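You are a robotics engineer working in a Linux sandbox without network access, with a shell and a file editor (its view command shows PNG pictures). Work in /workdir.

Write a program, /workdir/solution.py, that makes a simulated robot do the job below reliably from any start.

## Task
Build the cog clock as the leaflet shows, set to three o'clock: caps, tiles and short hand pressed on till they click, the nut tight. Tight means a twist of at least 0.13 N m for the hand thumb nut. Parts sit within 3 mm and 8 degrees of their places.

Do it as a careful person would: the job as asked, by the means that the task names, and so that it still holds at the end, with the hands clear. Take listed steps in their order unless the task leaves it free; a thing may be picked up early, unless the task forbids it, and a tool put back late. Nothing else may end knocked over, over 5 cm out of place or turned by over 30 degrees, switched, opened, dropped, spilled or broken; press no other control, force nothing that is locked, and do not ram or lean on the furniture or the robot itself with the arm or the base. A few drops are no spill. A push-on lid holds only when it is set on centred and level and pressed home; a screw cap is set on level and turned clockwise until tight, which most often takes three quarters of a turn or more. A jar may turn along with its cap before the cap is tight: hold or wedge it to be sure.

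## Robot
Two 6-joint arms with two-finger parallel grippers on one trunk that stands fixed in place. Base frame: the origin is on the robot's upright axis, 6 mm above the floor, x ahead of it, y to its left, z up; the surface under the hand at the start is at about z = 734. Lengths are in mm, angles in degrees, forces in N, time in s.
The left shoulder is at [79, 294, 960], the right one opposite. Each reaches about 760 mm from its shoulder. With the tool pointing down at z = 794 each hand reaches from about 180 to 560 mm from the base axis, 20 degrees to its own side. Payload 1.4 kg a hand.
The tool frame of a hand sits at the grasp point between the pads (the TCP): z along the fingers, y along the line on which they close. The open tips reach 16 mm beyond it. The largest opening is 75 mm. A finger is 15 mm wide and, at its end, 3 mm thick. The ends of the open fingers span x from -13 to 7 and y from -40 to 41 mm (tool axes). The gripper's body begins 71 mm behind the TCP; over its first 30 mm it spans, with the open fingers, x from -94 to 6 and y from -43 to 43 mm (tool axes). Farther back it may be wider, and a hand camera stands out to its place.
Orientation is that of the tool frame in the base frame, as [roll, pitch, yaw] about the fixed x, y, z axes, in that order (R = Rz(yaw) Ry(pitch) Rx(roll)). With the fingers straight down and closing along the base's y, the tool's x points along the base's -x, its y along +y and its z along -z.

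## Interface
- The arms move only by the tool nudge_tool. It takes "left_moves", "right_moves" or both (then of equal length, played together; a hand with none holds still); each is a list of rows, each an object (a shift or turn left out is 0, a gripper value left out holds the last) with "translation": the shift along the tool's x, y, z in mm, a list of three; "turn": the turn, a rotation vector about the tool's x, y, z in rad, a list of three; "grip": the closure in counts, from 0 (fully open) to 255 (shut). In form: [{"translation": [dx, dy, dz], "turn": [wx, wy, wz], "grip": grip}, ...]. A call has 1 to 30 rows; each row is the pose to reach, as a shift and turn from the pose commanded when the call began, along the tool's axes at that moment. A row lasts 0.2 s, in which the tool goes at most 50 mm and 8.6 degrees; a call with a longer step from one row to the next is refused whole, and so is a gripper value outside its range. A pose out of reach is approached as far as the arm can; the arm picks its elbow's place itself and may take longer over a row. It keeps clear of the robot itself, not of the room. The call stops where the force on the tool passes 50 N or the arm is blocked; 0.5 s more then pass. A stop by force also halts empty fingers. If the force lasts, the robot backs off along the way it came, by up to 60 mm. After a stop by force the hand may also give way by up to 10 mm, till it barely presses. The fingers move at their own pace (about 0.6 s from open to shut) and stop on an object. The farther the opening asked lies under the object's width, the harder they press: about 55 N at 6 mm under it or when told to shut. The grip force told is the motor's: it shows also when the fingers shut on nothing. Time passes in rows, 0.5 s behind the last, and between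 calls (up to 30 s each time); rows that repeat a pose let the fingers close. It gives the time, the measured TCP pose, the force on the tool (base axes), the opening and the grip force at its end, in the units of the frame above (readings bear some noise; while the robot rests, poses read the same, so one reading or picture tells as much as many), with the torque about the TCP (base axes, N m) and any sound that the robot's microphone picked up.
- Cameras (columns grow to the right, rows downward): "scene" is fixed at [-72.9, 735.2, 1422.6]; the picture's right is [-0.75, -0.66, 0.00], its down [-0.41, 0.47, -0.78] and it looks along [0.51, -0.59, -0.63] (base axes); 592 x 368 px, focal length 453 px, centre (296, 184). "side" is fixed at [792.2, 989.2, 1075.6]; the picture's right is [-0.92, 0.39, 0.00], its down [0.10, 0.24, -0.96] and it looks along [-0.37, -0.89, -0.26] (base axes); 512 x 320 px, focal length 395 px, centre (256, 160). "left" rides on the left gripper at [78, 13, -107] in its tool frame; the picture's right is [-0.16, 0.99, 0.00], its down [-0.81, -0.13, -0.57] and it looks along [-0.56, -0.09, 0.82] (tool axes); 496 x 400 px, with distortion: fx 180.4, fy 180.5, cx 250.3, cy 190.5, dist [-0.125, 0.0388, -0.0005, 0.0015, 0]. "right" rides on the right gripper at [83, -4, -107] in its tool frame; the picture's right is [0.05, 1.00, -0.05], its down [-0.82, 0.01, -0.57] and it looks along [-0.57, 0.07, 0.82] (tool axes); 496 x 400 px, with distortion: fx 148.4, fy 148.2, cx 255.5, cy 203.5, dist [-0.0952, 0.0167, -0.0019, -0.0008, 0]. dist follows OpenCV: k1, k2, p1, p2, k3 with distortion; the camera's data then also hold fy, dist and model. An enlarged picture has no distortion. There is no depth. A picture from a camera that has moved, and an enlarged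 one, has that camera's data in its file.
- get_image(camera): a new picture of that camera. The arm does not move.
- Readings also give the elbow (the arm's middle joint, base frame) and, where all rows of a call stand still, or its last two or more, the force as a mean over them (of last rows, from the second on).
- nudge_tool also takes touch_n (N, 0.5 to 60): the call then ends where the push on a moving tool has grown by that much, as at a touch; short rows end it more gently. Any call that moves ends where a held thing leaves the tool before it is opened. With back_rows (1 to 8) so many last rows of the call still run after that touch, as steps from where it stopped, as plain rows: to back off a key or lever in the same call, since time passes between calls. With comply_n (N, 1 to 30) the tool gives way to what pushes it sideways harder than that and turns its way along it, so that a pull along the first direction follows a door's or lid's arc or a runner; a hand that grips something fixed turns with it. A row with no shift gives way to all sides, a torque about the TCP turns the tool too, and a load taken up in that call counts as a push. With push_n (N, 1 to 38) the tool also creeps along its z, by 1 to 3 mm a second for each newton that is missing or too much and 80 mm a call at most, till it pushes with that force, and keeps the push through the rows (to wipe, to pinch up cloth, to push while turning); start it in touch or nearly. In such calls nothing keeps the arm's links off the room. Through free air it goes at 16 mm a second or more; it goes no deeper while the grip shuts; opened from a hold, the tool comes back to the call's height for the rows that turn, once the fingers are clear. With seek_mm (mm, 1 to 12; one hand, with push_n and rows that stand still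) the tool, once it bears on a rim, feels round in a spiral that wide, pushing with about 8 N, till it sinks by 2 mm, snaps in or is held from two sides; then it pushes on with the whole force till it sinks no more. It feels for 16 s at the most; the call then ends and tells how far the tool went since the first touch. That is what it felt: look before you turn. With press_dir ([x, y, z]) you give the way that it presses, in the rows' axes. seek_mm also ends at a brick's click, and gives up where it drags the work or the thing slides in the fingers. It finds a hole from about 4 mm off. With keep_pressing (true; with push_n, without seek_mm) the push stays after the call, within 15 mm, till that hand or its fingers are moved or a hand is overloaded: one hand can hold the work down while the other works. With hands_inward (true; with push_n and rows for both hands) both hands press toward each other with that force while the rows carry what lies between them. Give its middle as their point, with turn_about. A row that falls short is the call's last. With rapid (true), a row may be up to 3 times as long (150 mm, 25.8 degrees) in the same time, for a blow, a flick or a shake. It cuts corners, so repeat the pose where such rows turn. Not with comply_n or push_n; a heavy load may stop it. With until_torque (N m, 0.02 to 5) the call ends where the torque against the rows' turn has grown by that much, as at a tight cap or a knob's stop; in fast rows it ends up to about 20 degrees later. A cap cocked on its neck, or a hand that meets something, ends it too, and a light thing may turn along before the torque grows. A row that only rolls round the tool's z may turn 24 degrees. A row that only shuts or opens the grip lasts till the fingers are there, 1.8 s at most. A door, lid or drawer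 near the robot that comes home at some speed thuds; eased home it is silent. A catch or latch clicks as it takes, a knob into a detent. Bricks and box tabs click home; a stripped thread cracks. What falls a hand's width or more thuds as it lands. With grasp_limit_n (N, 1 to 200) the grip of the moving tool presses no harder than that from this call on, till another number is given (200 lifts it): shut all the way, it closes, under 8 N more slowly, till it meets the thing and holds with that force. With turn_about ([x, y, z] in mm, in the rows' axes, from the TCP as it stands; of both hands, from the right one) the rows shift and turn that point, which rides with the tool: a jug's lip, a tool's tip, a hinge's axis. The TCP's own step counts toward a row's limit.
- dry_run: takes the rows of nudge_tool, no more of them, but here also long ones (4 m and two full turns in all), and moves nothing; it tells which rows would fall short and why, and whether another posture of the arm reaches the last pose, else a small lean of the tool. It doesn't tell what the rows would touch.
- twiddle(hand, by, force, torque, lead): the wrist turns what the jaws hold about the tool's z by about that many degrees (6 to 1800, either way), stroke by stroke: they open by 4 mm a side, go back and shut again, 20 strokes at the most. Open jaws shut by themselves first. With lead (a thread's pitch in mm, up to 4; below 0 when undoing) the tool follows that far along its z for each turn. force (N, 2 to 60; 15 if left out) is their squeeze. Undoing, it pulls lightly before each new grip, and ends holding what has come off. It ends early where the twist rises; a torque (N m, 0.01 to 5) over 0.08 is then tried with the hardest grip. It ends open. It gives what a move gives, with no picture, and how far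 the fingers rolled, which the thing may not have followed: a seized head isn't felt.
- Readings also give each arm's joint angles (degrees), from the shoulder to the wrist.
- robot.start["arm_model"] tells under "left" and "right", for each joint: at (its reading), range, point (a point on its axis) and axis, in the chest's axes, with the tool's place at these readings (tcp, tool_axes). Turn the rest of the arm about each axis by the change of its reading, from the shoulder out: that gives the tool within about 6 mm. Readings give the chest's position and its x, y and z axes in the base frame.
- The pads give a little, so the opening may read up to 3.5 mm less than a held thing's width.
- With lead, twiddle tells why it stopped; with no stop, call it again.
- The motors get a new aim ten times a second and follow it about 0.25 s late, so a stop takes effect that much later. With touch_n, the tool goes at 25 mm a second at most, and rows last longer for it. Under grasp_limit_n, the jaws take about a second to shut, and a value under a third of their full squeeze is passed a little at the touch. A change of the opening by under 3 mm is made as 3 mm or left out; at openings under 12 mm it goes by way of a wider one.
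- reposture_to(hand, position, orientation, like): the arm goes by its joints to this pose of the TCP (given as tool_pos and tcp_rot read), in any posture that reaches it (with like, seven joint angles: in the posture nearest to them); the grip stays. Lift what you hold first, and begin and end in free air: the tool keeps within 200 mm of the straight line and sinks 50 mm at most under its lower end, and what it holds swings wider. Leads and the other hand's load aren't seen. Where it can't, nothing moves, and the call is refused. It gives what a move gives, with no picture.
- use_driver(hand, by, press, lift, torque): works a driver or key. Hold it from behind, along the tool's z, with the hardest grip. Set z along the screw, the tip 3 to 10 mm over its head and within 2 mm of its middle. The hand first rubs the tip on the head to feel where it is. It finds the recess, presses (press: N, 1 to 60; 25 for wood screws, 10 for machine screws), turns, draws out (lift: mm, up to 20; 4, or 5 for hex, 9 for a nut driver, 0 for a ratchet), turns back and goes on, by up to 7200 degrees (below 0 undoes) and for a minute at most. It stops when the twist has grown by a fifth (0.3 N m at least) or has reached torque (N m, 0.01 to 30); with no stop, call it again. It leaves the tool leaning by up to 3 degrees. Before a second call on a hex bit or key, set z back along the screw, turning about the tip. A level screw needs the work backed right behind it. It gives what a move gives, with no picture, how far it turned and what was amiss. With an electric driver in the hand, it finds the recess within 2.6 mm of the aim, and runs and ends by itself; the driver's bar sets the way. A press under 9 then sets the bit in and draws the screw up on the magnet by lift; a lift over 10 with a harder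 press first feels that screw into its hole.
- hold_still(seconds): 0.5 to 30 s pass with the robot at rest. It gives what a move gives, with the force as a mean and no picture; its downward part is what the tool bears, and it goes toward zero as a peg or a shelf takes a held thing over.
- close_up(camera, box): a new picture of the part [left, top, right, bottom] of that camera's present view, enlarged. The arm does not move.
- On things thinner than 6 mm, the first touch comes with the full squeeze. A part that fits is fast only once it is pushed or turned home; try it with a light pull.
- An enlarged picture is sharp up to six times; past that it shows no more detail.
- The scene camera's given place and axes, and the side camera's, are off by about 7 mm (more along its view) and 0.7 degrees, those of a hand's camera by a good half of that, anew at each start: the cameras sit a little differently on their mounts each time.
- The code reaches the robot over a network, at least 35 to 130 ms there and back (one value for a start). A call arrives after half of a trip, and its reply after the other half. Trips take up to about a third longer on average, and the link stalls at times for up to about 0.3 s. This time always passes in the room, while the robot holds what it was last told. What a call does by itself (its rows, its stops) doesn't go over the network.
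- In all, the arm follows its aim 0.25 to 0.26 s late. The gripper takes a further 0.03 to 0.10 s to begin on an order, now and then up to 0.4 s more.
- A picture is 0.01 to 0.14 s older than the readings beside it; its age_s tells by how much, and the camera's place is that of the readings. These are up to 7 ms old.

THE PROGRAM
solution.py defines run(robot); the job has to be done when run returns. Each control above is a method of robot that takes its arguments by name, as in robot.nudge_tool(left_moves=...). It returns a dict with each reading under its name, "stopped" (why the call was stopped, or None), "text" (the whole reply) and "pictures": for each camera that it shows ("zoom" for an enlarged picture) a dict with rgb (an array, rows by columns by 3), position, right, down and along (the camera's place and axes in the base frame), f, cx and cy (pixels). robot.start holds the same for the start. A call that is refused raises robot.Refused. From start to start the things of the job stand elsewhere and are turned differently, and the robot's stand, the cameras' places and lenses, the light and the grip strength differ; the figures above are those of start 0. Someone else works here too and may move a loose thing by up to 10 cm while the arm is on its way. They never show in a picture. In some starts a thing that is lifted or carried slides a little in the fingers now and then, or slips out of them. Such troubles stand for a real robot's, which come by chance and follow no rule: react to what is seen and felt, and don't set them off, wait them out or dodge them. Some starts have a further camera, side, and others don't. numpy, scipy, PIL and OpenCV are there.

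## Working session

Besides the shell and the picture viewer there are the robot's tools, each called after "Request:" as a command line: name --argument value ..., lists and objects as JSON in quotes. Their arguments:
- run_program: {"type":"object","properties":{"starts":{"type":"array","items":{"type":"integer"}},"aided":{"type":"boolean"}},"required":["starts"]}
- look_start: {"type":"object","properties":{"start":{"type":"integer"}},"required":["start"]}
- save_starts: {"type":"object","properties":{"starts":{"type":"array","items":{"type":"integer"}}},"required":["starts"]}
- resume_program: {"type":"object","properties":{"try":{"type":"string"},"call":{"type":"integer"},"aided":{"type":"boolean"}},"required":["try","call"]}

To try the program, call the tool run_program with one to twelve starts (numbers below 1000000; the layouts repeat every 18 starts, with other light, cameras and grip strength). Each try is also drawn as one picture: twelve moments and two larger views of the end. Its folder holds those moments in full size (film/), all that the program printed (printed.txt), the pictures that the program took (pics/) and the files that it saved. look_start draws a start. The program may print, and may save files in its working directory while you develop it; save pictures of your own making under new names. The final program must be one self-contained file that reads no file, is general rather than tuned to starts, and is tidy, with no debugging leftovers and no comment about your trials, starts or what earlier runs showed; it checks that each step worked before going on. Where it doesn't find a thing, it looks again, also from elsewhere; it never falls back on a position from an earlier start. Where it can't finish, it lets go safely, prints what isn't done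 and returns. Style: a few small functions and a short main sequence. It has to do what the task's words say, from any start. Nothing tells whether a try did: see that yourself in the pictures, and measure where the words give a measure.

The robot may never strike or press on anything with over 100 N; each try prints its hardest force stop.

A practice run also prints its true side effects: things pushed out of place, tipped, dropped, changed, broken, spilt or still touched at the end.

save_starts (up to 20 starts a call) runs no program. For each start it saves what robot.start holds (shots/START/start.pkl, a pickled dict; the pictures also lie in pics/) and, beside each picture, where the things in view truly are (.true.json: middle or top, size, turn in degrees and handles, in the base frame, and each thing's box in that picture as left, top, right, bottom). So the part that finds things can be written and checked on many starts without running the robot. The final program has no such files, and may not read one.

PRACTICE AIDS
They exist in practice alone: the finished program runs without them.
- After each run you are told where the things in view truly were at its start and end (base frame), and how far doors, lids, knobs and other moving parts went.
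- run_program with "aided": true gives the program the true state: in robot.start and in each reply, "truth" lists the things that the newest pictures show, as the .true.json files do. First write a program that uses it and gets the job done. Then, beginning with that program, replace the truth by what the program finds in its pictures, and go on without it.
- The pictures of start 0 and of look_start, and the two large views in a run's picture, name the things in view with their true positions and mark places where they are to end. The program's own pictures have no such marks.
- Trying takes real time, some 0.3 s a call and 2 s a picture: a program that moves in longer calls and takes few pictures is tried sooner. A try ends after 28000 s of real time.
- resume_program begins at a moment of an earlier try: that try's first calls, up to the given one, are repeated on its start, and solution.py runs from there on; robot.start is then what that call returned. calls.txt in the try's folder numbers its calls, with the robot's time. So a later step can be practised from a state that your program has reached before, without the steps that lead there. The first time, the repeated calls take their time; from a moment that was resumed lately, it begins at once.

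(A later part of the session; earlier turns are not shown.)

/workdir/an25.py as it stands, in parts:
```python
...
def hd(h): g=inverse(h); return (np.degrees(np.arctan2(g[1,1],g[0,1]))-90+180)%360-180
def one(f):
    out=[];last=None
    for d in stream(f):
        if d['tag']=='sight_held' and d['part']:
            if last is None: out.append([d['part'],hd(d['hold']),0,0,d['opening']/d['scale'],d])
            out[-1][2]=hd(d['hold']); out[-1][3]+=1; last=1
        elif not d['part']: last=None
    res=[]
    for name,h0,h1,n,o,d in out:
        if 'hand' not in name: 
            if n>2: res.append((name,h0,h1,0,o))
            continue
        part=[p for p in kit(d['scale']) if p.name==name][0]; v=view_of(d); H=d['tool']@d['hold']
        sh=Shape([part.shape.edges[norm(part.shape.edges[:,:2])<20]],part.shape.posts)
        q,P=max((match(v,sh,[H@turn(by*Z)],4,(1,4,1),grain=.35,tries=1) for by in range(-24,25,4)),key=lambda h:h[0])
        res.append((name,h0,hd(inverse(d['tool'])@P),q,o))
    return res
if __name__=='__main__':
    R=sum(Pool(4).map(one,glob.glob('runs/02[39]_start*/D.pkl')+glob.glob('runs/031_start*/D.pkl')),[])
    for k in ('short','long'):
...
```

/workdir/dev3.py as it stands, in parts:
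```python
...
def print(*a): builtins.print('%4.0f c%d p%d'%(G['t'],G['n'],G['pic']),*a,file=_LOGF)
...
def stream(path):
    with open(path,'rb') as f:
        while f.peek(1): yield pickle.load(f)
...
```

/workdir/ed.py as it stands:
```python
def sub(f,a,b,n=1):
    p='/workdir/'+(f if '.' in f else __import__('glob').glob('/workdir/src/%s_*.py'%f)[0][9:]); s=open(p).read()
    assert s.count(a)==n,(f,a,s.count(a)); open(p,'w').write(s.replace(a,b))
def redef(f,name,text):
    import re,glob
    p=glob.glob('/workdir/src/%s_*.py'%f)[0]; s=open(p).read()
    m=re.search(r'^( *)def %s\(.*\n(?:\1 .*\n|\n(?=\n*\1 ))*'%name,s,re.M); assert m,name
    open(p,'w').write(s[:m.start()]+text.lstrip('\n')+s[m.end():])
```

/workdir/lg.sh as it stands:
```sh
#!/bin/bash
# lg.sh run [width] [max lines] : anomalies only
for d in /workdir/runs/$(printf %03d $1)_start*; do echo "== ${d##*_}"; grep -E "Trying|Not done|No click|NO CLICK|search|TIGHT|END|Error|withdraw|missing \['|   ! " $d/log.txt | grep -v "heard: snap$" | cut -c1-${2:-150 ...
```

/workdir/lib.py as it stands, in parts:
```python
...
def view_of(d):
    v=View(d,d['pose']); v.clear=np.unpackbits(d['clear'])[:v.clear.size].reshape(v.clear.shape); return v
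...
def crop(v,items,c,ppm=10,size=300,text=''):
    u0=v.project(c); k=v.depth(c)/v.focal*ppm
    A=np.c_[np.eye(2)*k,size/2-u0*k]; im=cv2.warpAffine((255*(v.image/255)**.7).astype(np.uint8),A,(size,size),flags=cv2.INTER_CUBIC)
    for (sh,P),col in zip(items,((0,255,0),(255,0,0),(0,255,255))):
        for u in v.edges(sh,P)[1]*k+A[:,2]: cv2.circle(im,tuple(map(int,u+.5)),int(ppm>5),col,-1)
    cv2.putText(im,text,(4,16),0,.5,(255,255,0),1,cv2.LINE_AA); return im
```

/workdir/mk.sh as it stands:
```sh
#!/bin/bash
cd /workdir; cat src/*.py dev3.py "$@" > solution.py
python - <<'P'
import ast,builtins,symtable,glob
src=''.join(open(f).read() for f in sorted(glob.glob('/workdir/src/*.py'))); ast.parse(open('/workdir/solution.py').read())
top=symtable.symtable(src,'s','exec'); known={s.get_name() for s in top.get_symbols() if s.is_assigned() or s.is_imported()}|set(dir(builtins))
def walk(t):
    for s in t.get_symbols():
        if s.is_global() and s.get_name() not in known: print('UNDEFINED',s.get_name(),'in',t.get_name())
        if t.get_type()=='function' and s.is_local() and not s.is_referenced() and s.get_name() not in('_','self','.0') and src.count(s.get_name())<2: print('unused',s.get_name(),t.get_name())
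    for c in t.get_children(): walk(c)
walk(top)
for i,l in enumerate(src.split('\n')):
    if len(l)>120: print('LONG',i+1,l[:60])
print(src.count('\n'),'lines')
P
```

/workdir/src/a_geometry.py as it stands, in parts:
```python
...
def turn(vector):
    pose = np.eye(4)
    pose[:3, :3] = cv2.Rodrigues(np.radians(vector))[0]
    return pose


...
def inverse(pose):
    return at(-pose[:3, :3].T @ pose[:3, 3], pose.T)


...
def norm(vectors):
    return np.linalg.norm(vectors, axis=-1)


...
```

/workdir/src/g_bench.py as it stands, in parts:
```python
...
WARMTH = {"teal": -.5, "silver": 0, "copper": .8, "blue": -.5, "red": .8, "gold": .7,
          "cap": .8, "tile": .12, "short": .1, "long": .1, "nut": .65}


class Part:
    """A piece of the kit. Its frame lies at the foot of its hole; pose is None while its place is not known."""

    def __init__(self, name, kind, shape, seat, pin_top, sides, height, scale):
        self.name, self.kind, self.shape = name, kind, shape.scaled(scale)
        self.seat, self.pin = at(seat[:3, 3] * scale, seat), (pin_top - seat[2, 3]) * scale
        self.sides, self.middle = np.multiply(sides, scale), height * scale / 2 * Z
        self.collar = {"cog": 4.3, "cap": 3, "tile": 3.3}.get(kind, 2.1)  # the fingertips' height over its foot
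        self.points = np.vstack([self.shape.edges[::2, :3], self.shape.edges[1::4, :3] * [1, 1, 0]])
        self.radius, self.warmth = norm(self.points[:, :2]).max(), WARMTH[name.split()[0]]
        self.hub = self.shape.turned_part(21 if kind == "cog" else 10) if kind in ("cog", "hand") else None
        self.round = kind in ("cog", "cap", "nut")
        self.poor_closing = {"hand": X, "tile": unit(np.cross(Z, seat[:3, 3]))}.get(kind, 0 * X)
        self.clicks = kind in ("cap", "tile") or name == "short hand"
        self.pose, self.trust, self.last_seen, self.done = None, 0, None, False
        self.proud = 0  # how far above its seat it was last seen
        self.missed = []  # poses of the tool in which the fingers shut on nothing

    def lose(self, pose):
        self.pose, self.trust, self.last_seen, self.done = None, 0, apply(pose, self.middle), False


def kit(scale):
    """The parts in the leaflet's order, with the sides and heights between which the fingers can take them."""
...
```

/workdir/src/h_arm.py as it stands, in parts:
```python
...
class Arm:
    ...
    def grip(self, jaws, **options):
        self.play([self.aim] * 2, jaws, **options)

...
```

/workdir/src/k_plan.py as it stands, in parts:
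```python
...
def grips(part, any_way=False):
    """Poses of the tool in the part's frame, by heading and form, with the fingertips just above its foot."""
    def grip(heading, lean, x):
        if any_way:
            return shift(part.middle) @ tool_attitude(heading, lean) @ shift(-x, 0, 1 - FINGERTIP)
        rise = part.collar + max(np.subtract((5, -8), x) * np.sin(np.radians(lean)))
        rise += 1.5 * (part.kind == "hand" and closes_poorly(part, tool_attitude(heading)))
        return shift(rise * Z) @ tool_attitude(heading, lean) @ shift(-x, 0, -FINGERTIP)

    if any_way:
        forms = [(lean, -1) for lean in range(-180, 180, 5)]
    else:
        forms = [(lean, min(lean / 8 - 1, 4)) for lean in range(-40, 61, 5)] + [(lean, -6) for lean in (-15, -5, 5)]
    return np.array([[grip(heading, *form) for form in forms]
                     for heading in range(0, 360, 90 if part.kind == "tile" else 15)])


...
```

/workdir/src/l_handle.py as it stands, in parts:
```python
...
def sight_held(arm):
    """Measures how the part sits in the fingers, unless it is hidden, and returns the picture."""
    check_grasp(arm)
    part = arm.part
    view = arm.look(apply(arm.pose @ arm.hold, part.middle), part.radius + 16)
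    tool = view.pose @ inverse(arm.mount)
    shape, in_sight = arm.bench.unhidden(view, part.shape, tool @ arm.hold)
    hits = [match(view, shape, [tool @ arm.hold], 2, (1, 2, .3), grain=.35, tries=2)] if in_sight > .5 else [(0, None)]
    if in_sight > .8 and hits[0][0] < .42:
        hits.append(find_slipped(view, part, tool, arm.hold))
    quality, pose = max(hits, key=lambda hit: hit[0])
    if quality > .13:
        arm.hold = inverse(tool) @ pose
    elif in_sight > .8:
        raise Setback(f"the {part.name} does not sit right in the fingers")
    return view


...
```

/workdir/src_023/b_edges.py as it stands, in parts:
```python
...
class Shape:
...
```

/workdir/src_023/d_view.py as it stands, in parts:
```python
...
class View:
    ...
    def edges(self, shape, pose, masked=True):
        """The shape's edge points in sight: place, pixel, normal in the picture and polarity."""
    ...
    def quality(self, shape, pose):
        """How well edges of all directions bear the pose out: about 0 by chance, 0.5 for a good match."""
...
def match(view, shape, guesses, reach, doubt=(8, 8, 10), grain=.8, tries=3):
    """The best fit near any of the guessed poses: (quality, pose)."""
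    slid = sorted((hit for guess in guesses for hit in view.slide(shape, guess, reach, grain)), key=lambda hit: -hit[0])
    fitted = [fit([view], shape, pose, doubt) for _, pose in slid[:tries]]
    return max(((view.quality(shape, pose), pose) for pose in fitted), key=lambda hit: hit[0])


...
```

```bash
cd /workdir && cat > an27.py <<'E'
from an25 import *
ims=[]
for f in glob.glob('runs/02[39]_start*/D.pkl')+glob.glob('runs/031_start*/D.pkl'):
    last=None
    for d in stream(f):
        if d['tag']=='sight_held' and d['part']=='short hand' and last!='short hand' and abs(hd(d['hold']))<50:
            part=kit(d['scale'])[13]; v=view_of(d); H=d['tool']@d['hold']
            sh=Shape([part.shape.edges[norm(part.shape.edges[:,:2])<20]],part.shape.posts)
            q,P=max((match(v,sh,[H@turn(by*Z)],4,(1,4,1),grain=.35,tries=1) for by in range(-24,25,4)),key=lambda h:h[0])
            share=len(v.edges(part.shape,P)[0])/len(v.edges(part.shape,P,masked=False)[0])
            t='%.0f>%.0f q%.2f full %.2f sh %.2f'%(hd(d['hold']),hd(inverse(d['tool'])@P),q,v.quality(part.shape,P),share)
            print(f[5:16],t); ims.append(crop(v,[(part.shape,P)],P[:3,3],4,300,t))
        if d['tag']=='sight_held' or not d['part']: last=d['part']
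cv2.imwrite('v/a.png',np.vstack([np.hstack(ims[:4]),np.hstack((ims[4:]+ims)[:4])])[...,::-1])
E
python an27.py
```

```text
029_start6/ 1>0 q0.47 full 0.51 sh 0.84
029_start6/ 30>29 q0.37 full 0.29 sh 0.43
029_start7/ 15>14 q0.38 full 0.42 sh 0.71
029_start15 -45>-46 q0.21 full 0.16 sh 0.62
031_start9/ -30>-22 q0.29 full 0.25 sh 0.50
031_start9/ 16>22 q0.34 full 0.26 sh 0.53
031_start9/ 30>24 q0.41 full 0.37 sh 0.49
031_start11 30>28 q0.38 full 0.31 sh 0.45
```

View /workdir/v/a.png

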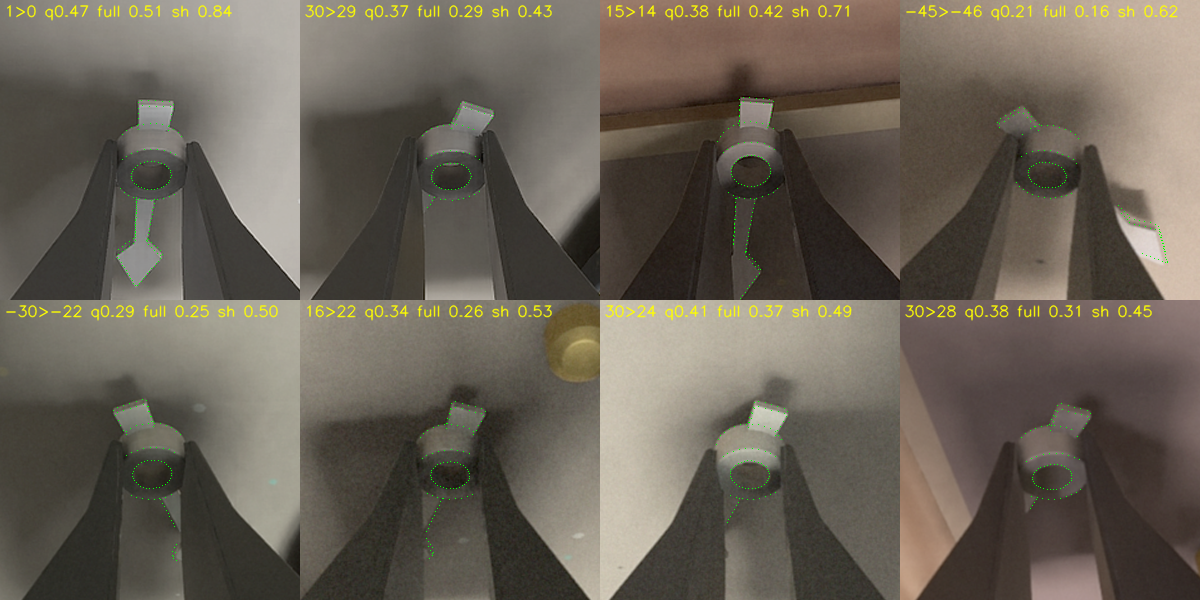

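```bash
cd /workdir && cat > e31.py <<'E'
from ed import *
sub('g','''        self.poor_closing =''','''        self.headings = np.arange(*STEADY_SIDES.get(name.split()[0], (0, 360, 15)))
        self.poor_closing =''')
sub('g','''

class Part:''','''
STEADY_SIDES = {"tile": (0, 360, 90), "short": (22.5, 360, 45)}  # headings at which a part does not roll in the pads


class Part:''')
sub('g','''"nut": .65}

STEADY''','''"nut": .65}
STEADY''')
sub('k','''    return np.array([[grip(heading, *form) for form in forms]
                     for heading in range(0, 360, 90 if part.kind == "tile" else 15)])''','''    return np.array([[grip(heading, *form) for form in forms] for heading in part.headings])''')
sub('l','''    hits = [match(view, shape, [tool @ arm.hold], 2, (1, 2, .3), grain=.35, tries=2)] if in_sight > .5 else [(0, None)]
''','''    guesses = [tool @ arm.hold @ turn(by * Z) for by in (range(-15, 16, 5) if part.kind == "hand" else [0])]
    hits = [match(view, shape, guesses, 2, (1, 2, .3), grain=.35, tries=2)] if in_sight > .5 else [(0, None)]
''')
E
python e31.py; sed -n 1,12p src/g_bench.py; ./mk.sh; rm -rf src_032; cp -r src src_032; df -h /workdir | tail -1; du -sh runs
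```

```text
# ---------------------------------------------------------------- what stands on the bench

NOMINAL_PANEL = panel_shape()
WARMTH = {"teal": -.5, "silver": 0, "copper": .8, "blue": -.5, "red": .8, "gold": .7,
          "cap": .8, "tile": .12, "short": .1, "long": .1, "nut": .65}
STEADY_SIDES = {"tile": (0, 360, 90), "short": (22.5, 360, 45)}  # headings at which a part does not roll in the pads


class Part:
    """A piece of the kit. Its frame lies at the foot of its hole; pose is None while its place is not known."""

    def __init__(self, name, kind, shape, seat, pin_top, sides, height, scale):
1642 lines
/dev/vda        252G   16G   66G  20% /
15G	runs
```

Request:
run_program --starts '[0,9,38,44,47,50,51,40,41,48,49,52]'

```text
start 0: the program ran to its end; ended at 1266 s after 989 calls; force stops 0; side effects: none; picture: runs/032_start0/film.png
truly, at the start (base frame, mm): copper cog wheel middle [356.0, 362.0, 751.0], turned 98.0 degrees; silver cog wheel middle [398.0, 511.0, 751.0], turned 24.0 degrees; teal cog wheel middle [601.0, 396.0, 751.0], turned 64.0 degrees; gold cog wheel middle [353.0, 183.0, 751.0], turned -18.0 degrees; red cog wheel middle [336.0, 463.0, 751.0], turned 99.0 degrees; blue cog wheel middle [609.0, 528.0, 751.0], turned -113.0 degrees; long clock hand middle [700.0, 146.0, 738.0], turned -111.0 degrees; arbor cap middle [373.0, -29.0, 751.0], turned -169.0 degrees; arbor cap middle [450.0, -207.0, 751.0], turned -81.0 degrees; number twelve tile middle [516.0, 4.0, 750.0], turned -74.0 degrees; number three tile middle [380.0, -74.0, 750.0], turned 6.0 degrees; number six tile middle [343.0, 64.0, 739.0], turned -86.0 degrees; number nine tile middle [533.0, -199.0, 750.0], turned 155.0 degrees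; short clock hand middle [415.0, -123.0, 750.0], turned 162.0 degrees; hand thumb nut middle [531.0, -45.0, 750.0], turned -170.0 degrees; clock panel middle [515.0, 174.0, 791.0], turned -87.0 degrees
truly, at the end (base frame, mm): copper cog wheel middle [525.0, 220.0, 780.0], turned 70.0 degrees; silver cog wheel middle [530.0, 134.0, 780.0], turned -27.0 degrees; teal cog wheel middle [453.0, 173.0, 780.0], turned 46.0 degrees; gold cog wheel middle [552.0, 178.0, 793.0], turned -15.0 degrees; red cog wheel middle [475.0, 217.0, 793.0], turned 52.0 degrees; blue cog wheel middle [480.0, 131.0, 793.0], turned -158.0 degrees; long clock hand middle [538.0, 176.0, 826.0], turned 1.0 degrees; arbor cap middle [552.0, 178.0, 805.0], turned 102.0 degrees; arbor cap middle [476.0, 217.0, 805.0], turned -137.0 degrees; arbor cap middle [480.0, 131.0, 805.0], turned -11.0 degrees; number twelve tile middle [600.0, 181.0, 778.0], turned -87.0 degrees; number three tile middle [508.0, 78.0, 778.0], turned -87.0 degrees; number six tile middle [406.0, 170.0, 778.0], turned -87.0 degrees; number nine tile middle [498.0, 272.0, 778.0], turned -87.0 degrees; short clock hand middle [504.0, 154.0, 817.0], turned -86.0 degrees; hand thumb nut middle [503.0, 175.0, 835.0], turned 103.0 degrees

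start 9: the program ran to its end; ended at 1264 s after 974 calls; force stops 0; side effects: none; picture: runs/032_start9/film.png
truly, at the start (base frame, mm): copper cog wheel middle [246.0, 302.0, 754.0], turned 107.0 degrees; silver cog wheel middle [468.0, 410.0, 756.0], turned -18.0 degrees; teal cog wheel middle [581.0, 270.0, 752.0], turned -52.0 degrees; gold cog wheel middle [314.0, 369.0, 756.0], turned 89.0 degrees; red cog wheel middle [400.0, 249.0, 756.0], turned 109.0 degrees; blue cog wheel middle [450.0, 324.0, 756.0], turned -69.0 degrees; long clock hand middle [595.0, -153.0, 754.0], turned 24.0 degrees; arbor cap middle [303.0, 43.0, 756.0], turned -107.0 degrees; arbor cap middle [365.0, -56.0, 756.0], turned 81.0 degrees; number twelve tile middle [400.0, -269.0, 755.0], turned -36.0 degrees; number three tile middle [292.0, -8.0, 755.0], turned -105.0 degrees; number six tile middle [427.0, -308.0, 751.0], turned 83.0 degrees; number nine tile middle [339.0, -269.0, 755.0], turned 104.0 degrees; short clock hand middle [458.0, -87.0, 755.0], turned 51.0 degrees; hand thumb nut middle [368.0, -135.0, 755.0], turned 143.0 degrees; clock panel middle [445.0, 74.0, 795.0], turned -85.0 degrees
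truly, at the end (base frame, mm): copper cog wheel middle [456.0, 118.0, 784.0], turned 148.0 degrees; silver cog wheel middle [463.0, 35.0, 784.0], turned -59.0 degrees; teal cog wheel middle [388.0, 71.0, 784.0], turned -79.0 degrees; gold cog wheel middle [483.0, 79.0, 796.0], turned 17.0 degrees; red cog wheel middle [408.0, 114.0, 796.0], turned 84.0 degrees; blue cog wheel middle [415.0, 31.0, 796.0], turned -109.0 degrees; long clock hand middle [469.0, 77.0, 829.0], turned 3.0 degrees; arbor cap middle [415.0, 31.0, 808.0], turned 147.0 degrees; arbor cap middle [483.0, 79.0, 808.0], turned 17.0 degrees; arbor cap middle [408.0, 114.0, 808.0], turned 98.0 degrees; number twelve tile middle [529.0, 82.0, 782.0], turned -86.0 degrees; number three tile middle [443.0, -19.0, 782.0], turned -86.0 degrees; number six tile middle [341.0, 67.0, 782.0], turned -86.0 degrees; number nine tile middle [428.0, 169.0, 782.0], turned -86.0 degrees; short clock hand middle [437.0, 54.0, 820.0], turned -85.0 degrees; hand thumb nut middle [435.0, 75.0, 837.0], turned -158.0 degrees

start 38: the program ran to its end; ended at 1402 s after 1068 calls; force stops 0; side effects: none; picture: runs/032_start38/film.png
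truly, at the start (base frame, mm): copper cog wheel middle [353.0, 133.0, 746.0], turned -133.0 degrees; silver cog wheel middle [484.0, 184.0, 748.0], turned -42.0 degrees; teal cog wheel middle [669.0, 233.0, 748.0], turned 143.0 degrees; gold cog wheel middle [404.0, 323.0, 748.0], turned 48.0 degrees; red cog wheel middle [503.0, 276.0, 748.0], turned -160.0 degrees; blue cog wheel middle [581.0, 226.0, 748.0], turned -72.0 degrees; long clock hand middle [677.0, -288.0, 746.0], turned -104.0 degrees; arbor cap middle [449.0, -298.0, 747.0], turned 0.0 degrees; arbor cap middle [565.0, -368.0, 747.0], turned -88.0 degrees; arbor cap middle [381.0, -110.0, 747.0], turned 69.0 degrees; number twelve tile middle [398.0, -287.0, 747.0], turned 51.0 degrees; number three tile middle [556.0, -414.0, 736.0], turned 116.0 degrees; number six tile middle [387.0, -161.0, 747.0], turned -32.0 degrees; number nine tile middle [385.0, -39.0, 747.0], turned 145.0 degrees; short clock hand middle [513.0, -244.0, 746.0], turned 91.0 degrees; hand thumb nut middle [508.0, -309.0, 747.0], turned 172.0 degrees
truly, at the end (base frame, mm): copper cog wheel middle [557.0, 21.0, 776.0], turned -106.0 degrees; silver cog wheel middle [551.0, -62.0, 776.0], turned -76.0 degrees; teal cog wheel middle [482.0, -16.0, 776.0], turned 105.0 degrees; gold cog wheel middle [578.0, -22.0, 788.0], turned 13.0 degrees; red cog wheel middle [509.0, 24.0, 788.0], turned 170.0 degrees; blue cog wheel middle [503.0, -59.0, 788.0], turned -107.0 degrees; long clock hand middle [563.0, -24.0, 820.0], turned -9.0 degrees; arbor cap middle [503.0, -59.0, 799.0], turned 19.0 degrees; arbor cap middle [509.0, 24.0, 799.0], turned -62.0 degrees; arbor cap middle [578.0, -22.0, 799.0], turned 59.0 degrees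; number twelve tile middle [624.0, -25.0, 774.0], turned -94.0 degrees; number three tile middle [523.0, -113.0, 774.0], turned -94.0 degrees; number six tile middle [436.0, -13.0, 774.0], turned -94.0 degrees; number nine tile middle [536.0, 75.0, 774.0], turned -94.0 degrees; short clock hand middle [528.0, -40.0, 812.0], turned -94.0 degrees; hand thumb nut middle [530.0, -19.0, 829.0], turned -28.0 degrees

start 44: the program ran to its end; ended at 1220 s after 916 calls; force stops 0; side effects: none; picture: runs/032_start44/film.png
truly, at the start (base frame, mm): copper cog wheel middle [344.0, 132.0, 744.0], turned 7.0 degrees; silver cog wheel middle [574.0, 438.0, 748.0], turned 150.0 degrees; teal cog wheel middle [644.0, 266.0, 748.0], turned 64.0 degrees; gold cog wheel middle [502.0, 250.0, 748.0], turned -104.0 degrees; red cog wheel middle [382.0, 319.0, 748.0], turned -104.0 degrees; blue cog wheel middle [588.0, 371.0, 748.0], turned 142.0 degrees; long clock hand middle [677.0, -134.0, 749.0], turned -167.0 degrees; arbor cap middle [390.0, -55.0, 748.0], turned -114.0 degrees; number twelve tile middle [443.0, -252.0, 747.0], turned 114.0 degrees; number three tile middle [551.0, -111.0, 747.0], turned 116.0 degrees; number six tile middle [586.0, -298.0, 743.0], turned 31.0 degrees; number nine tile middle [509.0, -146.0, 747.0], turned -6.0 degrees; short clock hand middle [379.0, -148.0, 747.0], turned 151.0 degrees; hand thumb nut middle [490.0, -203.0, 747.0], turned -37.0 degrees; clock panel middle [530.0, 81.0, 787.0], turned -84.0 degrees; clock board middle [515.0, 80.0, 737.0], turned -84.0 degrees
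truly, at the end (base frame, mm): copper cog wheel middle [539.0, 123.0, 776.0], turned 90.0 degrees; silver cog wheel middle [547.0, 40.0, 776.0], turned 108.0 degrees; teal cog wheel middle [471.0, 74.0, 776.0], turned 47.0 degrees; gold cog wheel middle [567.0, 84.0, 789.0], turned -114.0 degrees; red cog wheel middle [491.0, 118.0, 789.0], turned -127.0 degrees; blue cog wheel middle [500.0, 35.0, 789.0], turned 102.0 degrees; long clock hand middle [553.0, 83.0, 821.0], turned 5.0 degrees; arbor cap middle [499.0, 35.0, 800.0], turned 173.0 degrees; arbor cap middle [491.0, 119.0, 800.0], turned -152.0 degrees; arbor cap middle [567.0, 84.0, 800.0], turned -91.0 degrees; number twelve tile middle [614.0, 89.0, 775.0], turned -84.0 degrees; number three tile middle [529.0, -15.0, 775.0], turned -84.0 degrees; number six tile middle [425.0, 70.0, 775.0], turned -85.0 degrees; number nine tile middle [510.0, 174.0, 775.0], turned -84.0 degrees; short clock hand middle [521.0, 58.0, 813.0], turned -84.0 degrees; hand thumb nut middle [519.0, 79.0, 830.0], turned 138.0 degrees

start 47: the program ran to its end; ended at 1233 s after 936 calls; force stops 0; side effects: none; picture: runs/032_start47/film.png
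truly, at the start (base frame, mm): copper cog wheel middle [564.0, 444.0, 753.0], turned 103.0 degrees; silver cog wheel middle [492.0, 387.0, 753.0], turned -83.0 degrees; teal cog wheel middle [350.0, 289.0, 753.0], turned -80.0 degrees; gold cog wheel middle [394.0, 490.0, 749.0], turned -44.0 degrees; red cog wheel middle [335.0, 208.0, 748.0], turned -41.0 degrees; blue cog wheel middle [606.0, 334.0, 753.0], turned 82.0 degrees; long clock hand middle [630.0, 0.0, 751.0], turned -127.0 degrees; arbor cap middle [487.0, -78.0, 753.0], turned 45.0 degrees; arbor cap middle [382.0, -118.0, 742.0], turned -136.0 degrees; arbor cap middle [385.0, 90.0, 753.0], turned -126.0 degrees; number twelve tile middle [464.0, -97.0, 752.0], turned 142.0 degrees; number three tile middle [538.0, -59.0, 752.0], turned 65.0 degrees; number six tile middle [474.0, -260.0, 741.0], turned 174.0 degrees; number nine tile middle [401.0, -264.0, 741.0], turned 99.0 degrees; short clock hand middle [587.0, -225.0, 749.0], turned 160.0 degrees; hand thumb nut middle [632.0, -156.0, 752.0], turned 152.0 degrees
truly, at the end (base frame, mm): copper cog wheel middle [546.0, 181.0, 781.0], turned 73.0 degrees; silver cog wheel middle [555.0, 97.0, 781.0], turned -114.0 degrees; teal cog wheel middle [478.0, 131.0, 781.0], turned -95.0 degrees; gold cog wheel middle [574.0, 141.0, 794.0], turned -137.0 degrees; red cog wheel middle [498.0, 175.0, 794.0], turned -65.0 degrees; blue cog wheel middle [506.0, 92.0, 794.0], turned 48.0 degrees; long clock hand middle [560.0, 140.0, 826.0], turned 5.0 degrees; arbor cap middle [497.0, 175.0, 805.0], turned 101.0 degrees; arbor cap middle [507.0, 92.0, 805.0], turned -161.0 degrees; arbor cap middle [574.0, 141.0, 805.0], turned -116.0 degrees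; number twelve tile middle [621.0, 146.0, 780.0], turned -84.0 degrees; number three tile middle [537.0, 42.0, 780.0], turned -84.0 degrees; number six tile middle [432.0, 126.0, 780.0], turned -84.0 degrees; number nine tile middle [516.0, 230.0, 780.0], turned -84.0 degrees; short clock hand middle [529.0, 115.0, 818.0], turned -83.0 degrees; hand thumb nut middle [526.0, 136.0, 835.0], turned 140.0 degrees

start 50: the program ran to its end; ended at 1379 s after 1083 calls; force stops 0; side effects: none; picture: runs/032_start50/film.png
truly, at the start (base frame, mm): copper cog wheel middle [516.0, 353.0, 765.0], turned -136.0 degrees; silver cog wheel middle [411.0, 388.0, 765.0], turned -19.0 degrees; teal cog wheel middle [705.0, 320.0, 761.0], turned -27.0 degrees; gold cog wheel middle [643.0, 397.0, 765.0], turned 110.0 degrees; red cog wheel middle [407.0, 295.0, 765.0], turned 173.0 degrees; blue cog wheel middle [532.0, 450.0, 765.0], turned 79.0 degrees; long clock hand middle [685.0, -57.0, 763.0], turned 44.0 degrees; arbor cap middle [499.0, -92.0, 765.0], turned -91.0 degrees; arbor cap middle [603.0, -124.0, 765.0], turned -154.0 degrees; arbor cap middle [364.0, -180.0, 755.0], turned -99.0 degrees; number twelve tile middle [429.0, -234.0, 764.0], turned -166.0 degrees; number three tile middle [435.0, -80.0, 764.0], turned -28.0 degrees; number six tile middle [419.0, -170.0, 764.0], turned -95.0 degrees; number nine tile middle [365.0, -241.0, 759.0], turned 92.0 degrees; short clock hand middle [364.0, -122.0, 764.0], turned 172.0 degrees; hand thumb nut middle [545.0, -67.0, 764.0], turned -179.0 degrees
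truly, at the end (base frame, mm): copper cog wheel middle [552.0, 177.0, 794.0], turned -157.0 degrees; silver cog wheel middle [552.0, 92.0, 794.0], turned -54.0 degrees; teal cog wheel middle [479.0, 134.0, 794.0], turned -54.0 degrees; gold cog wheel middle [577.0, 134.0, 807.0], turned 83.0 degrees; red cog wheel middle [503.0, 177.0, 807.0], turned 159.0 degrees; blue cog wheel middle [503.0, 92.0, 807.0], turned 36.0 degrees; long clock hand middle [562.0, 134.0, 840.0], turned -1.0 degrees; arbor cap middle [503.0, 177.0, 818.0], turned -66.0 degrees; arbor cap middle [577.0, 134.0, 818.0], turned -109.0 degrees; arbor cap middle [503.0, 92.0, 818.0], turned -108.0 degrees; number twelve tile middle [624.0, 134.0, 792.0], turned -90.0 degrees; number three tile middle [527.0, 38.0, 792.0], turned -90.0 degrees; number six tile middle [431.0, 135.0, 792.0], turned -90.0 degrees; number nine tile middle [528.0, 231.0, 792.0], turned -90.0 degrees; short clock hand middle [528.0, 112.0, 831.0], turned -90.0 degrees; hand thumb nut middle [528.0, 134.0, 849.0], turned -73.0 degrees

start 51: the program ran to its end; ended at 1214 s after 957 calls; force stops 0; side effects: none; picture: runs/032_start51/film.png
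truly, at the start (base frame, mm): copper cog wheel middle [355.0, 182.0, 754.0], turned 15.0 degrees; silver cog wheel middle [595.0, 427.0, 756.0], turned -59.0 degrees; teal cog wheel middle [530.0, 249.0, 756.0], turned -71.0 degrees; gold cog wheel middle [628.0, 326.0, 756.0], turned -127.0 degrees; red cog wheel middle [391.0, 403.0, 756.0], turned 114.0 degrees; blue cog wheel middle [474.0, 388.0, 756.0], turned 14.0 degrees; long clock hand middle [586.0, -322.0, 754.0], turned -44.0 degrees; arbor cap middle [345.0, 62.0, 745.0], turned 84.0 degrees; number twelve tile middle [396.0, -58.0, 755.0], turned -69.0 degrees; number three tile middle [374.0, -286.0, 755.0], turned -3.0 degrees; number six tile middle [373.0, -197.0, 755.0], turned -135.0 degrees; number nine tile middle [414.0, -277.0, 755.0], turned -96.0 degrees; short clock hand middle [455.0, -214.0, 755.0], turned 52.0 degrees; hand thumb nut middle [371.0, -140.0, 755.0], turned -10.0 degrees; clock panel middle [529.0, 66.0, 795.0], turned -91.0 degrees; clock board middle [514.0, 66.0, 745.0], turned -91.0 degrees
truly, at the end (base frame, mm): copper cog wheel middle [542.0, 106.0, 784.0], turned 94.0 degrees; silver cog wheel middle [540.0, 25.0, 784.0], turned -101.0 degrees; teal cog wheel middle [470.0, 68.0, 784.0], turned -92.0 degrees; gold cog wheel middle [565.0, 66.0, 796.0], turned -157.0 degrees; red cog wheel middle [495.0, 108.0, 796.0], turned 65.0 degrees; blue cog wheel middle [493.0, 27.0, 796.0], turned -31.0 degrees; long clock hand middle [550.0, 65.0, 827.0], turned -3.0 degrees; arbor cap middle [495.0, 108.0, 807.0], turned -76.0 degrees; arbor cap middle [564.0, 65.0, 807.0], turned 57.0 degrees; arbor cap middle [493.0, 26.0, 807.0], turned 158.0 degrees; number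 twelve tile middle [610.0, 64.0, 782.0], turned -91.0 degrees; number three tile middle [515.0, -26.0, 782.0], turned -91.0 degrees; number six tile middle [425.0, 69.0, 782.0], turned -92.0 degrees; number nine tile middle [520.0, 159.0, 782.0], turned -91.0 degrees; short clock hand middle [517.0, 46.0, 819.0], turned -92.0 degrees; hand thumb nut middle [517.0, 66.0, 836.0], turned 22.0 degrees

start 40: the program ran to its end; ended at 1600 s after 1133 calls; force stops 0; side effects: none; picture: runs/032_start40/film.png
truly, at the start (base frame, mm): copper cog wheel middle [284.0, 198.0, 759.0], turned -8.0 degrees; silver cog wheel middle [461.0, 314.0, 760.0], turned -56.0 degrees; teal cog wheel middle [576.0, 400.0, 757.0], turned -21.0 degrees; gold cog wheel middle [431.0, 240.0, 760.0], turned 98.0 degrees; red cog wheel middle [433.0, 421.0, 756.0], turned 88.0 degrees; blue cog wheel middle [534.0, 305.0, 760.0], turned 34.0 degrees; long clock hand middle [507.0, -265.0, 758.0], turned -23.0 degrees; arbor cap middle [382.0, -219.0, 759.0], turned 50.0 degrees; arbor cap middle [267.0, -160.0, 759.0], turned -123.0 degrees; arbor cap middle [272.0, 47.0, 759.0], turned -126.0 degrees; number twelve tile middle [286.0, 87.0, 759.0], turned -51.0 degrees; number three tile middle [284.0, -268.0, 759.0], turned 143.0 degrees; number six tile middle [411.0, -324.0, 754.0], turned 82.0 degrees; number nine tile middle [354.0, -102.0, 759.0], turned 109.0 degrees; short clock hand middle [317.0, -314.0, 758.0], turned -80.0 degrees; hand thumb nut middle [257.0, -223.0, 759.0], turned 139.0 degrees
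truly, at the end (base frame, mm): copper cog wheel middle [459.0, 89.0, 788.0], turned 36.0 degrees; silver cog wheel middle [449.0, 4.0, 788.0], turned -96.0 degrees; teal cog wheel middle [381.0, 54.0, 788.0], turned -100.0 degrees; gold cog wheel middle [478.0, 43.0, 801.0], turned 72.0 degrees; red cog wheel middle [410.0, 95.0, 801.0], turned -1.0 degrees; blue cog wheel middle [401.0, 10.0, 801.0], turned -13.0 degrees; long clock hand middle [464.0, 45.0, 834.0], turned -7.0 degrees; arbor cap middle [410.0, 94.0, 813.0], turned 81.0 degrees; arbor cap middle [400.0, 9.0, 813.0], turned -127.0 degrees; arbor cap middle [479.0, 44.0, 813.0], turned -97.0 degrees; number twelve tile middle [526.0, 38.0, 786.0], turned -96.0 degrees; number three tile middle [419.0, -47.0, 786.0], turned -97.0 degrees; number six tile middle [334.0, 60.0, 786.0], turned -97.0 degrees; number nine tile middle [440.0, 145.0, 786.0], turned -96.0 degrees; short clock hand middle [427.0, 28.0, 825.0], turned -96.0 degrees; hand thumb nut middle [430.0, 49.0, 843.0], turned 151.0 degrees

start 41: the program ran to its end; ended at 1169 s after 856 calls; force stops 0; side effects: none; picture: runs/032_start41/film.png
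truly, at the start (base frame, mm): copper cog wheel middle [252.0, 161.0, 760.0], turned 84.0 degrees; silver cog wheel middle [457.0, 330.0, 764.0], turned -25.0 degrees; teal cog wheel middle [615.0, 230.0, 753.0], turned -37.0 degrees; gold cog wheel middle [265.0, 232.0, 761.0], turned -6.0 degrees; red cog wheel middle [318.0, 299.0, 764.0], turned -94.0 degrees; blue cog wheel middle [439.0, 215.0, 764.0], turned -19.0 degrees; long clock hand middle [555.0, -276.0, 759.0], turned 6.0 degrees; arbor cap middle [303.0, -324.0, 764.0], turned -131.0 degrees; arbor cap middle [255.0, -162.0, 764.0], turned -170.0 degrees; arbor cap middle [345.0, -339.0, 764.0], turned -2.0 degrees; number twelve tile middle [216.0, -357.0, 756.0], turned 104.0 degrees; number three tile middle [307.0, -249.0, 763.0], turned 180.0 degrees; number six tile middle [263.0, -210.0, 763.0], turned 95.0 degrees; number nine tile middle [336.0, -279.0, 763.0], turned 174.0 degrees; short clock hand middle [352.0, -166.0, 763.0], turned -5.0 degrees; hand thumb nut middle [254.0, -289.0, 763.0], turned -8.0 degrees
truly, at the end (base frame, mm): copper cog wheel middle [435.0, 22.0, 791.0], turned -173.0 degrees; silver cog wheel middle [425.0, -58.0, 791.0], turned -78.0 degrees; teal cog wheel middle [361.0, -10.0, 791.0], turned -78.0 degrees; gold cog wheel middle [453.0, -21.0, 803.0], turned 113.0 degrees; red cog wheel middle [389.0, 27.0, 803.0], turned -133.0 degrees; blue cog wheel middle [379.0, -52.0, 803.0], turned -49.0 degrees; long clock hand middle [439.0, -20.0, 834.0], turned -9.0 degrees; arbor cap middle [379.0, -52.0, 814.0], turned -65.0 degrees; arbor cap middle [453.0, -20.0, 814.0], turned 150.0 degrees; arbor cap middle [389.0, 28.0, 814.0], turned 41.0 degrees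; number twelve tile middle [497.0, -26.0, 790.0], turned -96.0 degrees; number three tile middle [396.0, -105.0, 790.0], turned -97.0 degrees; number six tile middle [317.0, -4.0, 790.0], turned -97.0 degrees; number nine tile middle [418.0, 75.0, 790.0], turned -97.0 degrees; short clock hand middle [405.0, -35.0, 826.0], turned -97.0 degrees; hand thumb nut middle [407.0, -15.0, 843.0], turned -53.0 degrees

start 48: the program ran to its end; ended at 1365 s after 1041 calls; force stops 0; side effects: none; picture: runs/032_start48/film.png
truly, at the start (base frame, mm): copper cog wheel middle [406.0, 201.0, 752.0], turned -10.0 degrees; silver cog wheel middle [542.0, 182.0, 752.0], turned -118.0 degrees; teal cog wheel middle [456.0, 295.0, 752.0], turned 85.0 degrees; gold cog wheel middle [458.0, 375.0, 752.0], turned 73.0 degrees; red cog wheel middle [545.0, 358.0, 752.0], turned -124.0 degrees; blue cog wheel middle [328.0, 232.0, 752.0], turned 159.0 degrees; long clock hand middle [505.0, -175.0, 750.0], turned -82.0 degrees; arbor cap middle [247.0, -304.0, 741.0], turned -86.0 degrees; arbor cap middle [298.0, -242.0, 751.0], turned 139.0 degrees; arbor cap middle [367.0, -300.0, 751.0], turned 31.0 degrees; number twelve tile middle [290.0, -153.0, 751.0], turned -47.0 degrees; number three tile middle [286.0, -321.0, 751.0], turned 68.0 degrees; number six tile middle [336.0, -199.0, 751.0], turned 46.0 degrees; number nine tile middle [299.0, -4.0, 751.0], turned -14.0 degrees; short clock hand middle [420.0, -191.0, 750.0], turned 102.0 degrees; hand thumb nut middle [421.0, -272.0, 751.0], turned -123.0 degrees
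truly, at the end (base frame, mm): copper cog wheel middle [477.0, 58.0, 780.0], turned -22.0 degrees; silver cog wheel middle [471.0, -25.0, 780.0], turned -143.0 degrees; teal cog wheel middle [401.0, 22.0, 780.0], turned 49.0 degrees; gold cog wheel middle [498.0, 15.0, 793.0], turned 26.0 degrees; red cog wheel middle [429.0, 62.0, 793.0], turned -166.0 degrees; blue cog wheel middle [422.0, -22.0, 793.0], turned 139.0 degrees; long clock hand middle [483.0, 14.0, 825.0], turned -7.0 degrees; arbor cap middle [498.0, 14.0, 804.0], turned 6.0 degrees; arbor cap middle [422.0, -22.0, 804.0], turned 136.0 degrees; arbor cap middle [429.0, 62.0, 804.0], turned 75.0 degrees; number twelve tile middle [544.0, 11.0, 778.0], turned -95.0 degrees; number three tile middle [442.0, -77.0, 778.0], turned -95.0 degrees; number six tile middle [355.0, 26.0, 778.0], turned -94.0 degrees; number nine tile middle [457.0, 113.0, 778.0], turned -95.0 degrees; short clock hand middle [448.0, -3.0, 816.0], turned -95.0 degrees; hand thumb nut middle [450.0, 18.0, 834.0], turned -11.0 degrees

start 49: the program ran to its end; ended at 1073 s after 850 calls; force stops 0; side effects: none; picture: runs/032_start49/film.png
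truly, at the start (base frame, mm): copper cog wheel middle [287.0, 448.0, 751.0], turned 33.0 degrees; silver cog wheel middle [531.0, 463.0, 751.0], turned 126.0 degrees; teal cog wheel middle [453.0, 384.0, 751.0], turned 20.0 degrees; gold cog wheel middle [528.0, 394.0, 751.0], turned -102.0 degrees; red cog wheel middle [324.0, 351.0, 751.0], turned -16.0 degrees; blue cog wheel middle [471.0, 512.0, 751.0], turned 63.0 degrees; long clock hand middle [615.0, -81.0, 749.0], turned -107.0 degrees; arbor cap middle [434.0, -189.0, 751.0], turned -107.0 degrees; arbor cap middle [333.0, -78.0, 751.0], turned 168.0 degrees; number twelve tile middle [339.0, -181.0, 750.0], turned 61.0 degrees; number three tile middle [372.0, -258.0, 740.0], turned -176.0 degrees; number six tile middle [287.0, 159.0, 740.0], turned -4.0 degrees; number nine tile middle [397.0, -34.0, 750.0], turned -103.0 degrees; short clock hand middle [493.0, -44.0, 750.0], turned -154.0 degrees; hand thumb nut middle [393.0, -71.0, 750.0], turned 125.0 degrees; clock panel middle [468.0, 184.0, 790.0], turned -85.0 degrees
truly, at the end (base frame, mm): copper cog wheel middle [477.0, 231.0, 779.0], turned -7.0 degrees; silver cog wheel middle [484.0, 149.0, 779.0], turned 89.0 degrees; teal cog wheel middle [409.0, 184.0, 779.0], turned -19.0 degrees; gold cog wheel middle [504.0, 192.0, 791.0], turned -132.0 degrees; red cog wheel middle [430.0, 227.0, 791.0], turned -42.0 degrees; blue cog wheel middle [437.0, 145.0, 791.0], turned 3.0 degrees; long clock hand middle [490.0, 190.0, 823.0], turned 4.0 degrees; arbor cap middle [504.0, 192.0, 802.0], turned -144.0 degrees; arbor cap middle [437.0, 145.0, 802.0], turned -73.0 degrees; arbor cap middle [429.0, 227.0, 802.0], turned -146.0 degrees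; number twelve tile middle [550.0, 196.0, 777.0], turned -85.0 degrees; number three tile middle [465.0, 95.0, 777.0], turned -85.0 degrees; number six tile middle [364.0, 180.0, 777.0], turned -85.0 degrees; number nine tile middle [449.0, 281.0, 777.0], turned -85.0 degrees; short clock hand middle [459.0, 167.0, 815.0], turned -85.0 degrees; hand thumb nut middle [457.0, 188.0, 831.0], turned 37.0 degrees

start 52: the program ran to its end; ended at 1273 s after 956 calls; force stops 0; side effects: none; picture: runs/032_start52/film.png
truly, at the start (base frame, mm): copper cog wheel middle [320.0, 219.0, 752.0], turned -25.0 degrees; silver cog wheel middle [536.0, 275.0, 752.0], turned 146.0 degrees; teal cog wheel middle [666.0, 394.0, 741.0], turned 127.0 degrees; gold cog wheel middle [289.0, 403.0, 751.0], turned -168.0 degrees; red cog wheel middle [302.0, 145.0, 752.0], turned 176.0 degrees; blue cog wheel middle [423.0, 362.0, 752.0], turned -76.0 degrees; long clock hand middle [606.0, -103.0, 750.0], turned 64.0 degrees; arbor cap middle [485.0, -176.0, 751.0], turned -154.0 degrees; arbor cap middle [310.0, -143.0, 751.0], turned -100.0 degrees; arbor cap middle [305.0, -48.0, 751.0], turned 1.0 degrees; number twelve tile middle [347.0, -335.0, 746.0], turned -58.0 degrees; number three tile middle [448.0, -114.0, 751.0], turned -109.0 degrees; number six tile middle [291.0, 29.0, 748.0], turned -32.0 degrees; number nine tile middle [421.0, -288.0, 751.0], turned -117.0 degrees; short clock hand middle [303.0, -209.0, 750.0], turned 100.0 degrees; hand thumb nut middle [374.0, -199.0, 751.0], turned -4.0 degrees
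truly, at the end (base frame, mm): copper cog wheel middle [476.0, 100.0, 780.0], turned -36.0 degrees; silver cog wheel middle [476.0, 15.0, 780.0], turned 119.0 degrees; teal cog wheel middle [402.0, 58.0, 780.0], turned 75.0 degrees; gold cog wheel middle [501.0, 57.0, 793.0], turned 84.0 degrees; red cog wheel middle [427.0, 100.0, 793.0], turned 175.0 degrees; blue cog wheel middle [427.0, 15.0, 793.0], turned -126.0 degrees; long clock hand middle [486.0, 57.0, 826.0], turned -2.0 degrees; arbor cap middle [427.0, 100.0, 805.0], turned -118.0 degrees; arbor cap middle [427.0, 15.0, 805.0], turned -92.0 degrees; arbor cap middle [501.0, 57.0, 805.0], turned 34.0 degrees; number twelve tile middle [548.0, 57.0, 779.0], turned -90.0 degrees; number three tile middle [451.0, -39.0, 779.0], turned -90.0 degrees; number six tile middle [355.0, 58.0, 779.0], turned -90.0 degrees; number nine tile middle [452.0, 154.0, 779.0], turned -90.0 degrees; short clock hand middle [451.0, 36.0, 817.0], turned -91.0 degrees; hand thumb nut middle [451.0, 58.0, 835.0], turned 95.0 degrees
```

```bash
cd /workdir && ./lg.sh 32 170 12; ls runs/032_start0; cat runs/032_start0/printed.txt | head
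```

```text
== start0
 722 c497 p217    ! nudge_tool stopped in row 1 (left hand): the held thing left the tool; the commanded pose is now the measured one
 725 c499 p217 Trying again: the fingers have missed the long hand.
 725 c499 p217  search long hand [718.6 172.  738.5]
 789 c544 p234  search nut [536.1 -49.5 745.1]
1262 c988 p311 TIGHT 126 base 7 sd 2.3 16 11 17 16 9 7 38 31 9 2 36 31 panel [-3.2 -1.5 -0. ]
1266 c989 p311 END real 2220 s, in calls 1974, cpu 133 rss 190 panel moved [-2.  -2.  -0.4]
== start38
 256 c169 p101  search copper cog [359.9 138.2 745.2]
 268 c174 p104  search copper cog [359.4 137.8 741.9]
 294 c184 p107 Trying again: the fingers have missed the copper cog.
 294 c184 p107  search copper cog [360.4 139.2 741.8]
1164 c845 p309 Trying again: the nut is not yet down tight.
1397 c1067 p346 TIGHT 54 base 10 sd 10.9 1 -1 0 0 0 -2 7 22 28 38 40 49 panel [-5.8 -3.3 -7.2]
1402 c1068 p346 END real 2325 s, in calls 2019, cpu 167 rss 190 panel moved [-7.9 -5.2 -7.6]
== start40
 143 c104 p69 surveyed [-364. -159.  364.  148.] missing ['teal cog', 'tile VI', 'tile III']
 143 c104 p69  search teal cog None
 538 c385 p200  search tile VI [199.5   9.8 767.1]
 729 c493 p288  search tile VI [187.5 -96.  770.4]
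 794 c535 p322 Trying again: the tile VI is out of reach.
 794 c535 p322  search tile VI [ 652.8 -237.7  773. ]
 802 c538 p324 Trying again: the tile VI is out of reach.
 802 c538 p324  search tile VI [ 667.8 -256.   755.8]
1034 c671 p434  search tile VI [ 414.9 -319.3  754.6]
1149 c745 p458  search tile XII [421.7 214.8 759.2]
1596 c1132 p544 TIGHT 104 base 4 sd 2.4 -1 -2 2 -1 -1 0 -1 6 38 40 49 56 panel [-2.  -1.3 -1. ]
1600 c1133 p544 END real 2508 s, in calls 1835, cpu 468 rss 191 panel moved [-2.6 -2.9 -1. ]
== start41
 166 c110 p73 surveyed [-359. -154.  358.  142.] missing ['tile XII']
 547 c381 p195  search tile XII None
 612 c417 p205  search tile XII [ 269.  -237.8  771.7]
 698 c467 p219 Trying again: the short hand does not sit right in the fingers.
1164 c855 p304 TIGHT 107 base 6 sd 2.0 3 -1 -1 1 0 2 6 25 26 32 41 46 panel [-1.3 -3.2 -1.8]
1169 c856 p304 END real 1944 s, in calls 1658, cpu 142 rss 191 panel moved [-2.5 -2.8 -1.3]
== start44
 147 c117 p82 surveyed [-376. -156.  380.  145.] missing ['tile VI']
 493 c360 p186  search tile VI None
 762 c525 p243  search long hand [ 710.  -141.5  743.8]
1211 c909 p314    ! nudge_tool left hand out of reach, approached as far as the arm can: row 1 (row 1: the arm can't take that pose from this posture; short by 0.0 mm and
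1213 c913 p316 TIGHT 98 base 8 sd 2.0 4 0 -2 -2 2 -3 2 1 23 30 32 46 panel [-1.3 -1.7 -0.2]
1220 c916 p316 END real 2096 s, in calls 1791, cpu 154 rss 190 panel moved [-0.1  0.1  0.2]
== start47
1228 c935 p300 TIGHT 109 base 8 sd 2.6 0 1 -1 -3 0 -5 1 20 25 33 18 39 panel [-2.8  0.4 -0.4]
1233 c936 p300 END real 2063 s, in calls 1758, cpu 160 rss 191 panel moved [-3.9 -6.4 -0.7]
== start48
 460 c335 p175 Trying again: the cap at 12 does not sit right in the fingers.
1360 c1040 p322 TIGHT 121 base 6 sd 2.1 4 1 3 1 4 -1 2 18 24 35 36 42 panel [-0.2 -0.7 -0.9]
1365 c1041 p322 END real 2308 s, in calls 1982, cpu 172 rss 190 panel moved [-1.   0.8 -0.4]
== start49
1069 c849 p303 TIGHT 111 base 4 sd 2.1 1 0 0 -1 6 1 6 4 31 38 46 50 panel [-6.   0.5  0. ]
1073 c850 p303 END real 1946 s, in calls 1684, cpu 126 rss 191 panel moved [-6.6 -0.8 -0.3]
== start50
 143 c105 p69  search teal cog [694.9 339.4 765.5]
 151 c110 p72  search teal cog [702.8 344.  771.1]
 684 c493 p226 Trying again: the panel is not to be made out.
 849 c592 p265 Trying again: the long hand does not sit right in the fingers.
 885 c615 p274 Trying again: the long hand does not sit right in the fingers.
1374 c1082 p354 TIGHT 121 base 6 sd 2.1 -1 -1 -4 1 11 21 22 16 31 30 34 42 panel [-7.2  4.8 -1.3]
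1379 c1083 p354 END real 2384 s, in calls 2069, cpu 172 rss 190 panel moved [-10.8  -6.2  -0.1]
== start51
 483 c344 p168  search tile VI [ 377.2 -194.9  753.3]
1209 c956 p302 TIGHT 126 base 9 sd 2.3 0 1 -3 3 -3 0 18 25 33 5 33 34 panel [ 0.4 -0.4 -0.5]
1214 c957 p302 END real 2131 s, in calls 1874, cpu 127 rss 191 panel moved [ 0.5 -2.3 -0.6]
== start52
 146 c116 p81 surveyed [-371. -158.  373.  146.] missing ['gold cog', 'tile VI', 'tile XII']
 300 c230 p137  search gold cog None
 428 c313 p187 Trying again: the cap at 4 does not sit right in the fingers.
 598 c426 p224  search tile VI [287.5  55.9 765.4]
1269 c955 p355 TIGHT 122 base 7 sd 2.3 -3 0 0 2 3 -1 20 25 33 16 36 26 panel [-3.6  1.1 -0.7]
1273 c956 p355 END real 2276 s, in calls 1927, cpu 192 rss 190 panel moved [-4.5  0.1 -0.8]
== start9
 153 c121 p86 surveyed [-373. -160.  372.  149.] missing ['tile VI']
 164 c123 p87  search teal cog [573.2 278.3 756.5]
 526 c378 p191  search tile VI None
1259 c973 p325 TIGHT 139 base 7 sd 2.1 11 8 10 9 10 12 -1 28 31 2 32 28 panel [-3.5  1.4 -0.1]
1264 c974 p325 END real 2211 s, in calls 1904, cpu 159 rss 191 panel moved [-2.6  0.6 -0.4]
D.pkl
S.pkl
calls.txt
film
film.png
log.txt
pics
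printed.txt
solution.py
```

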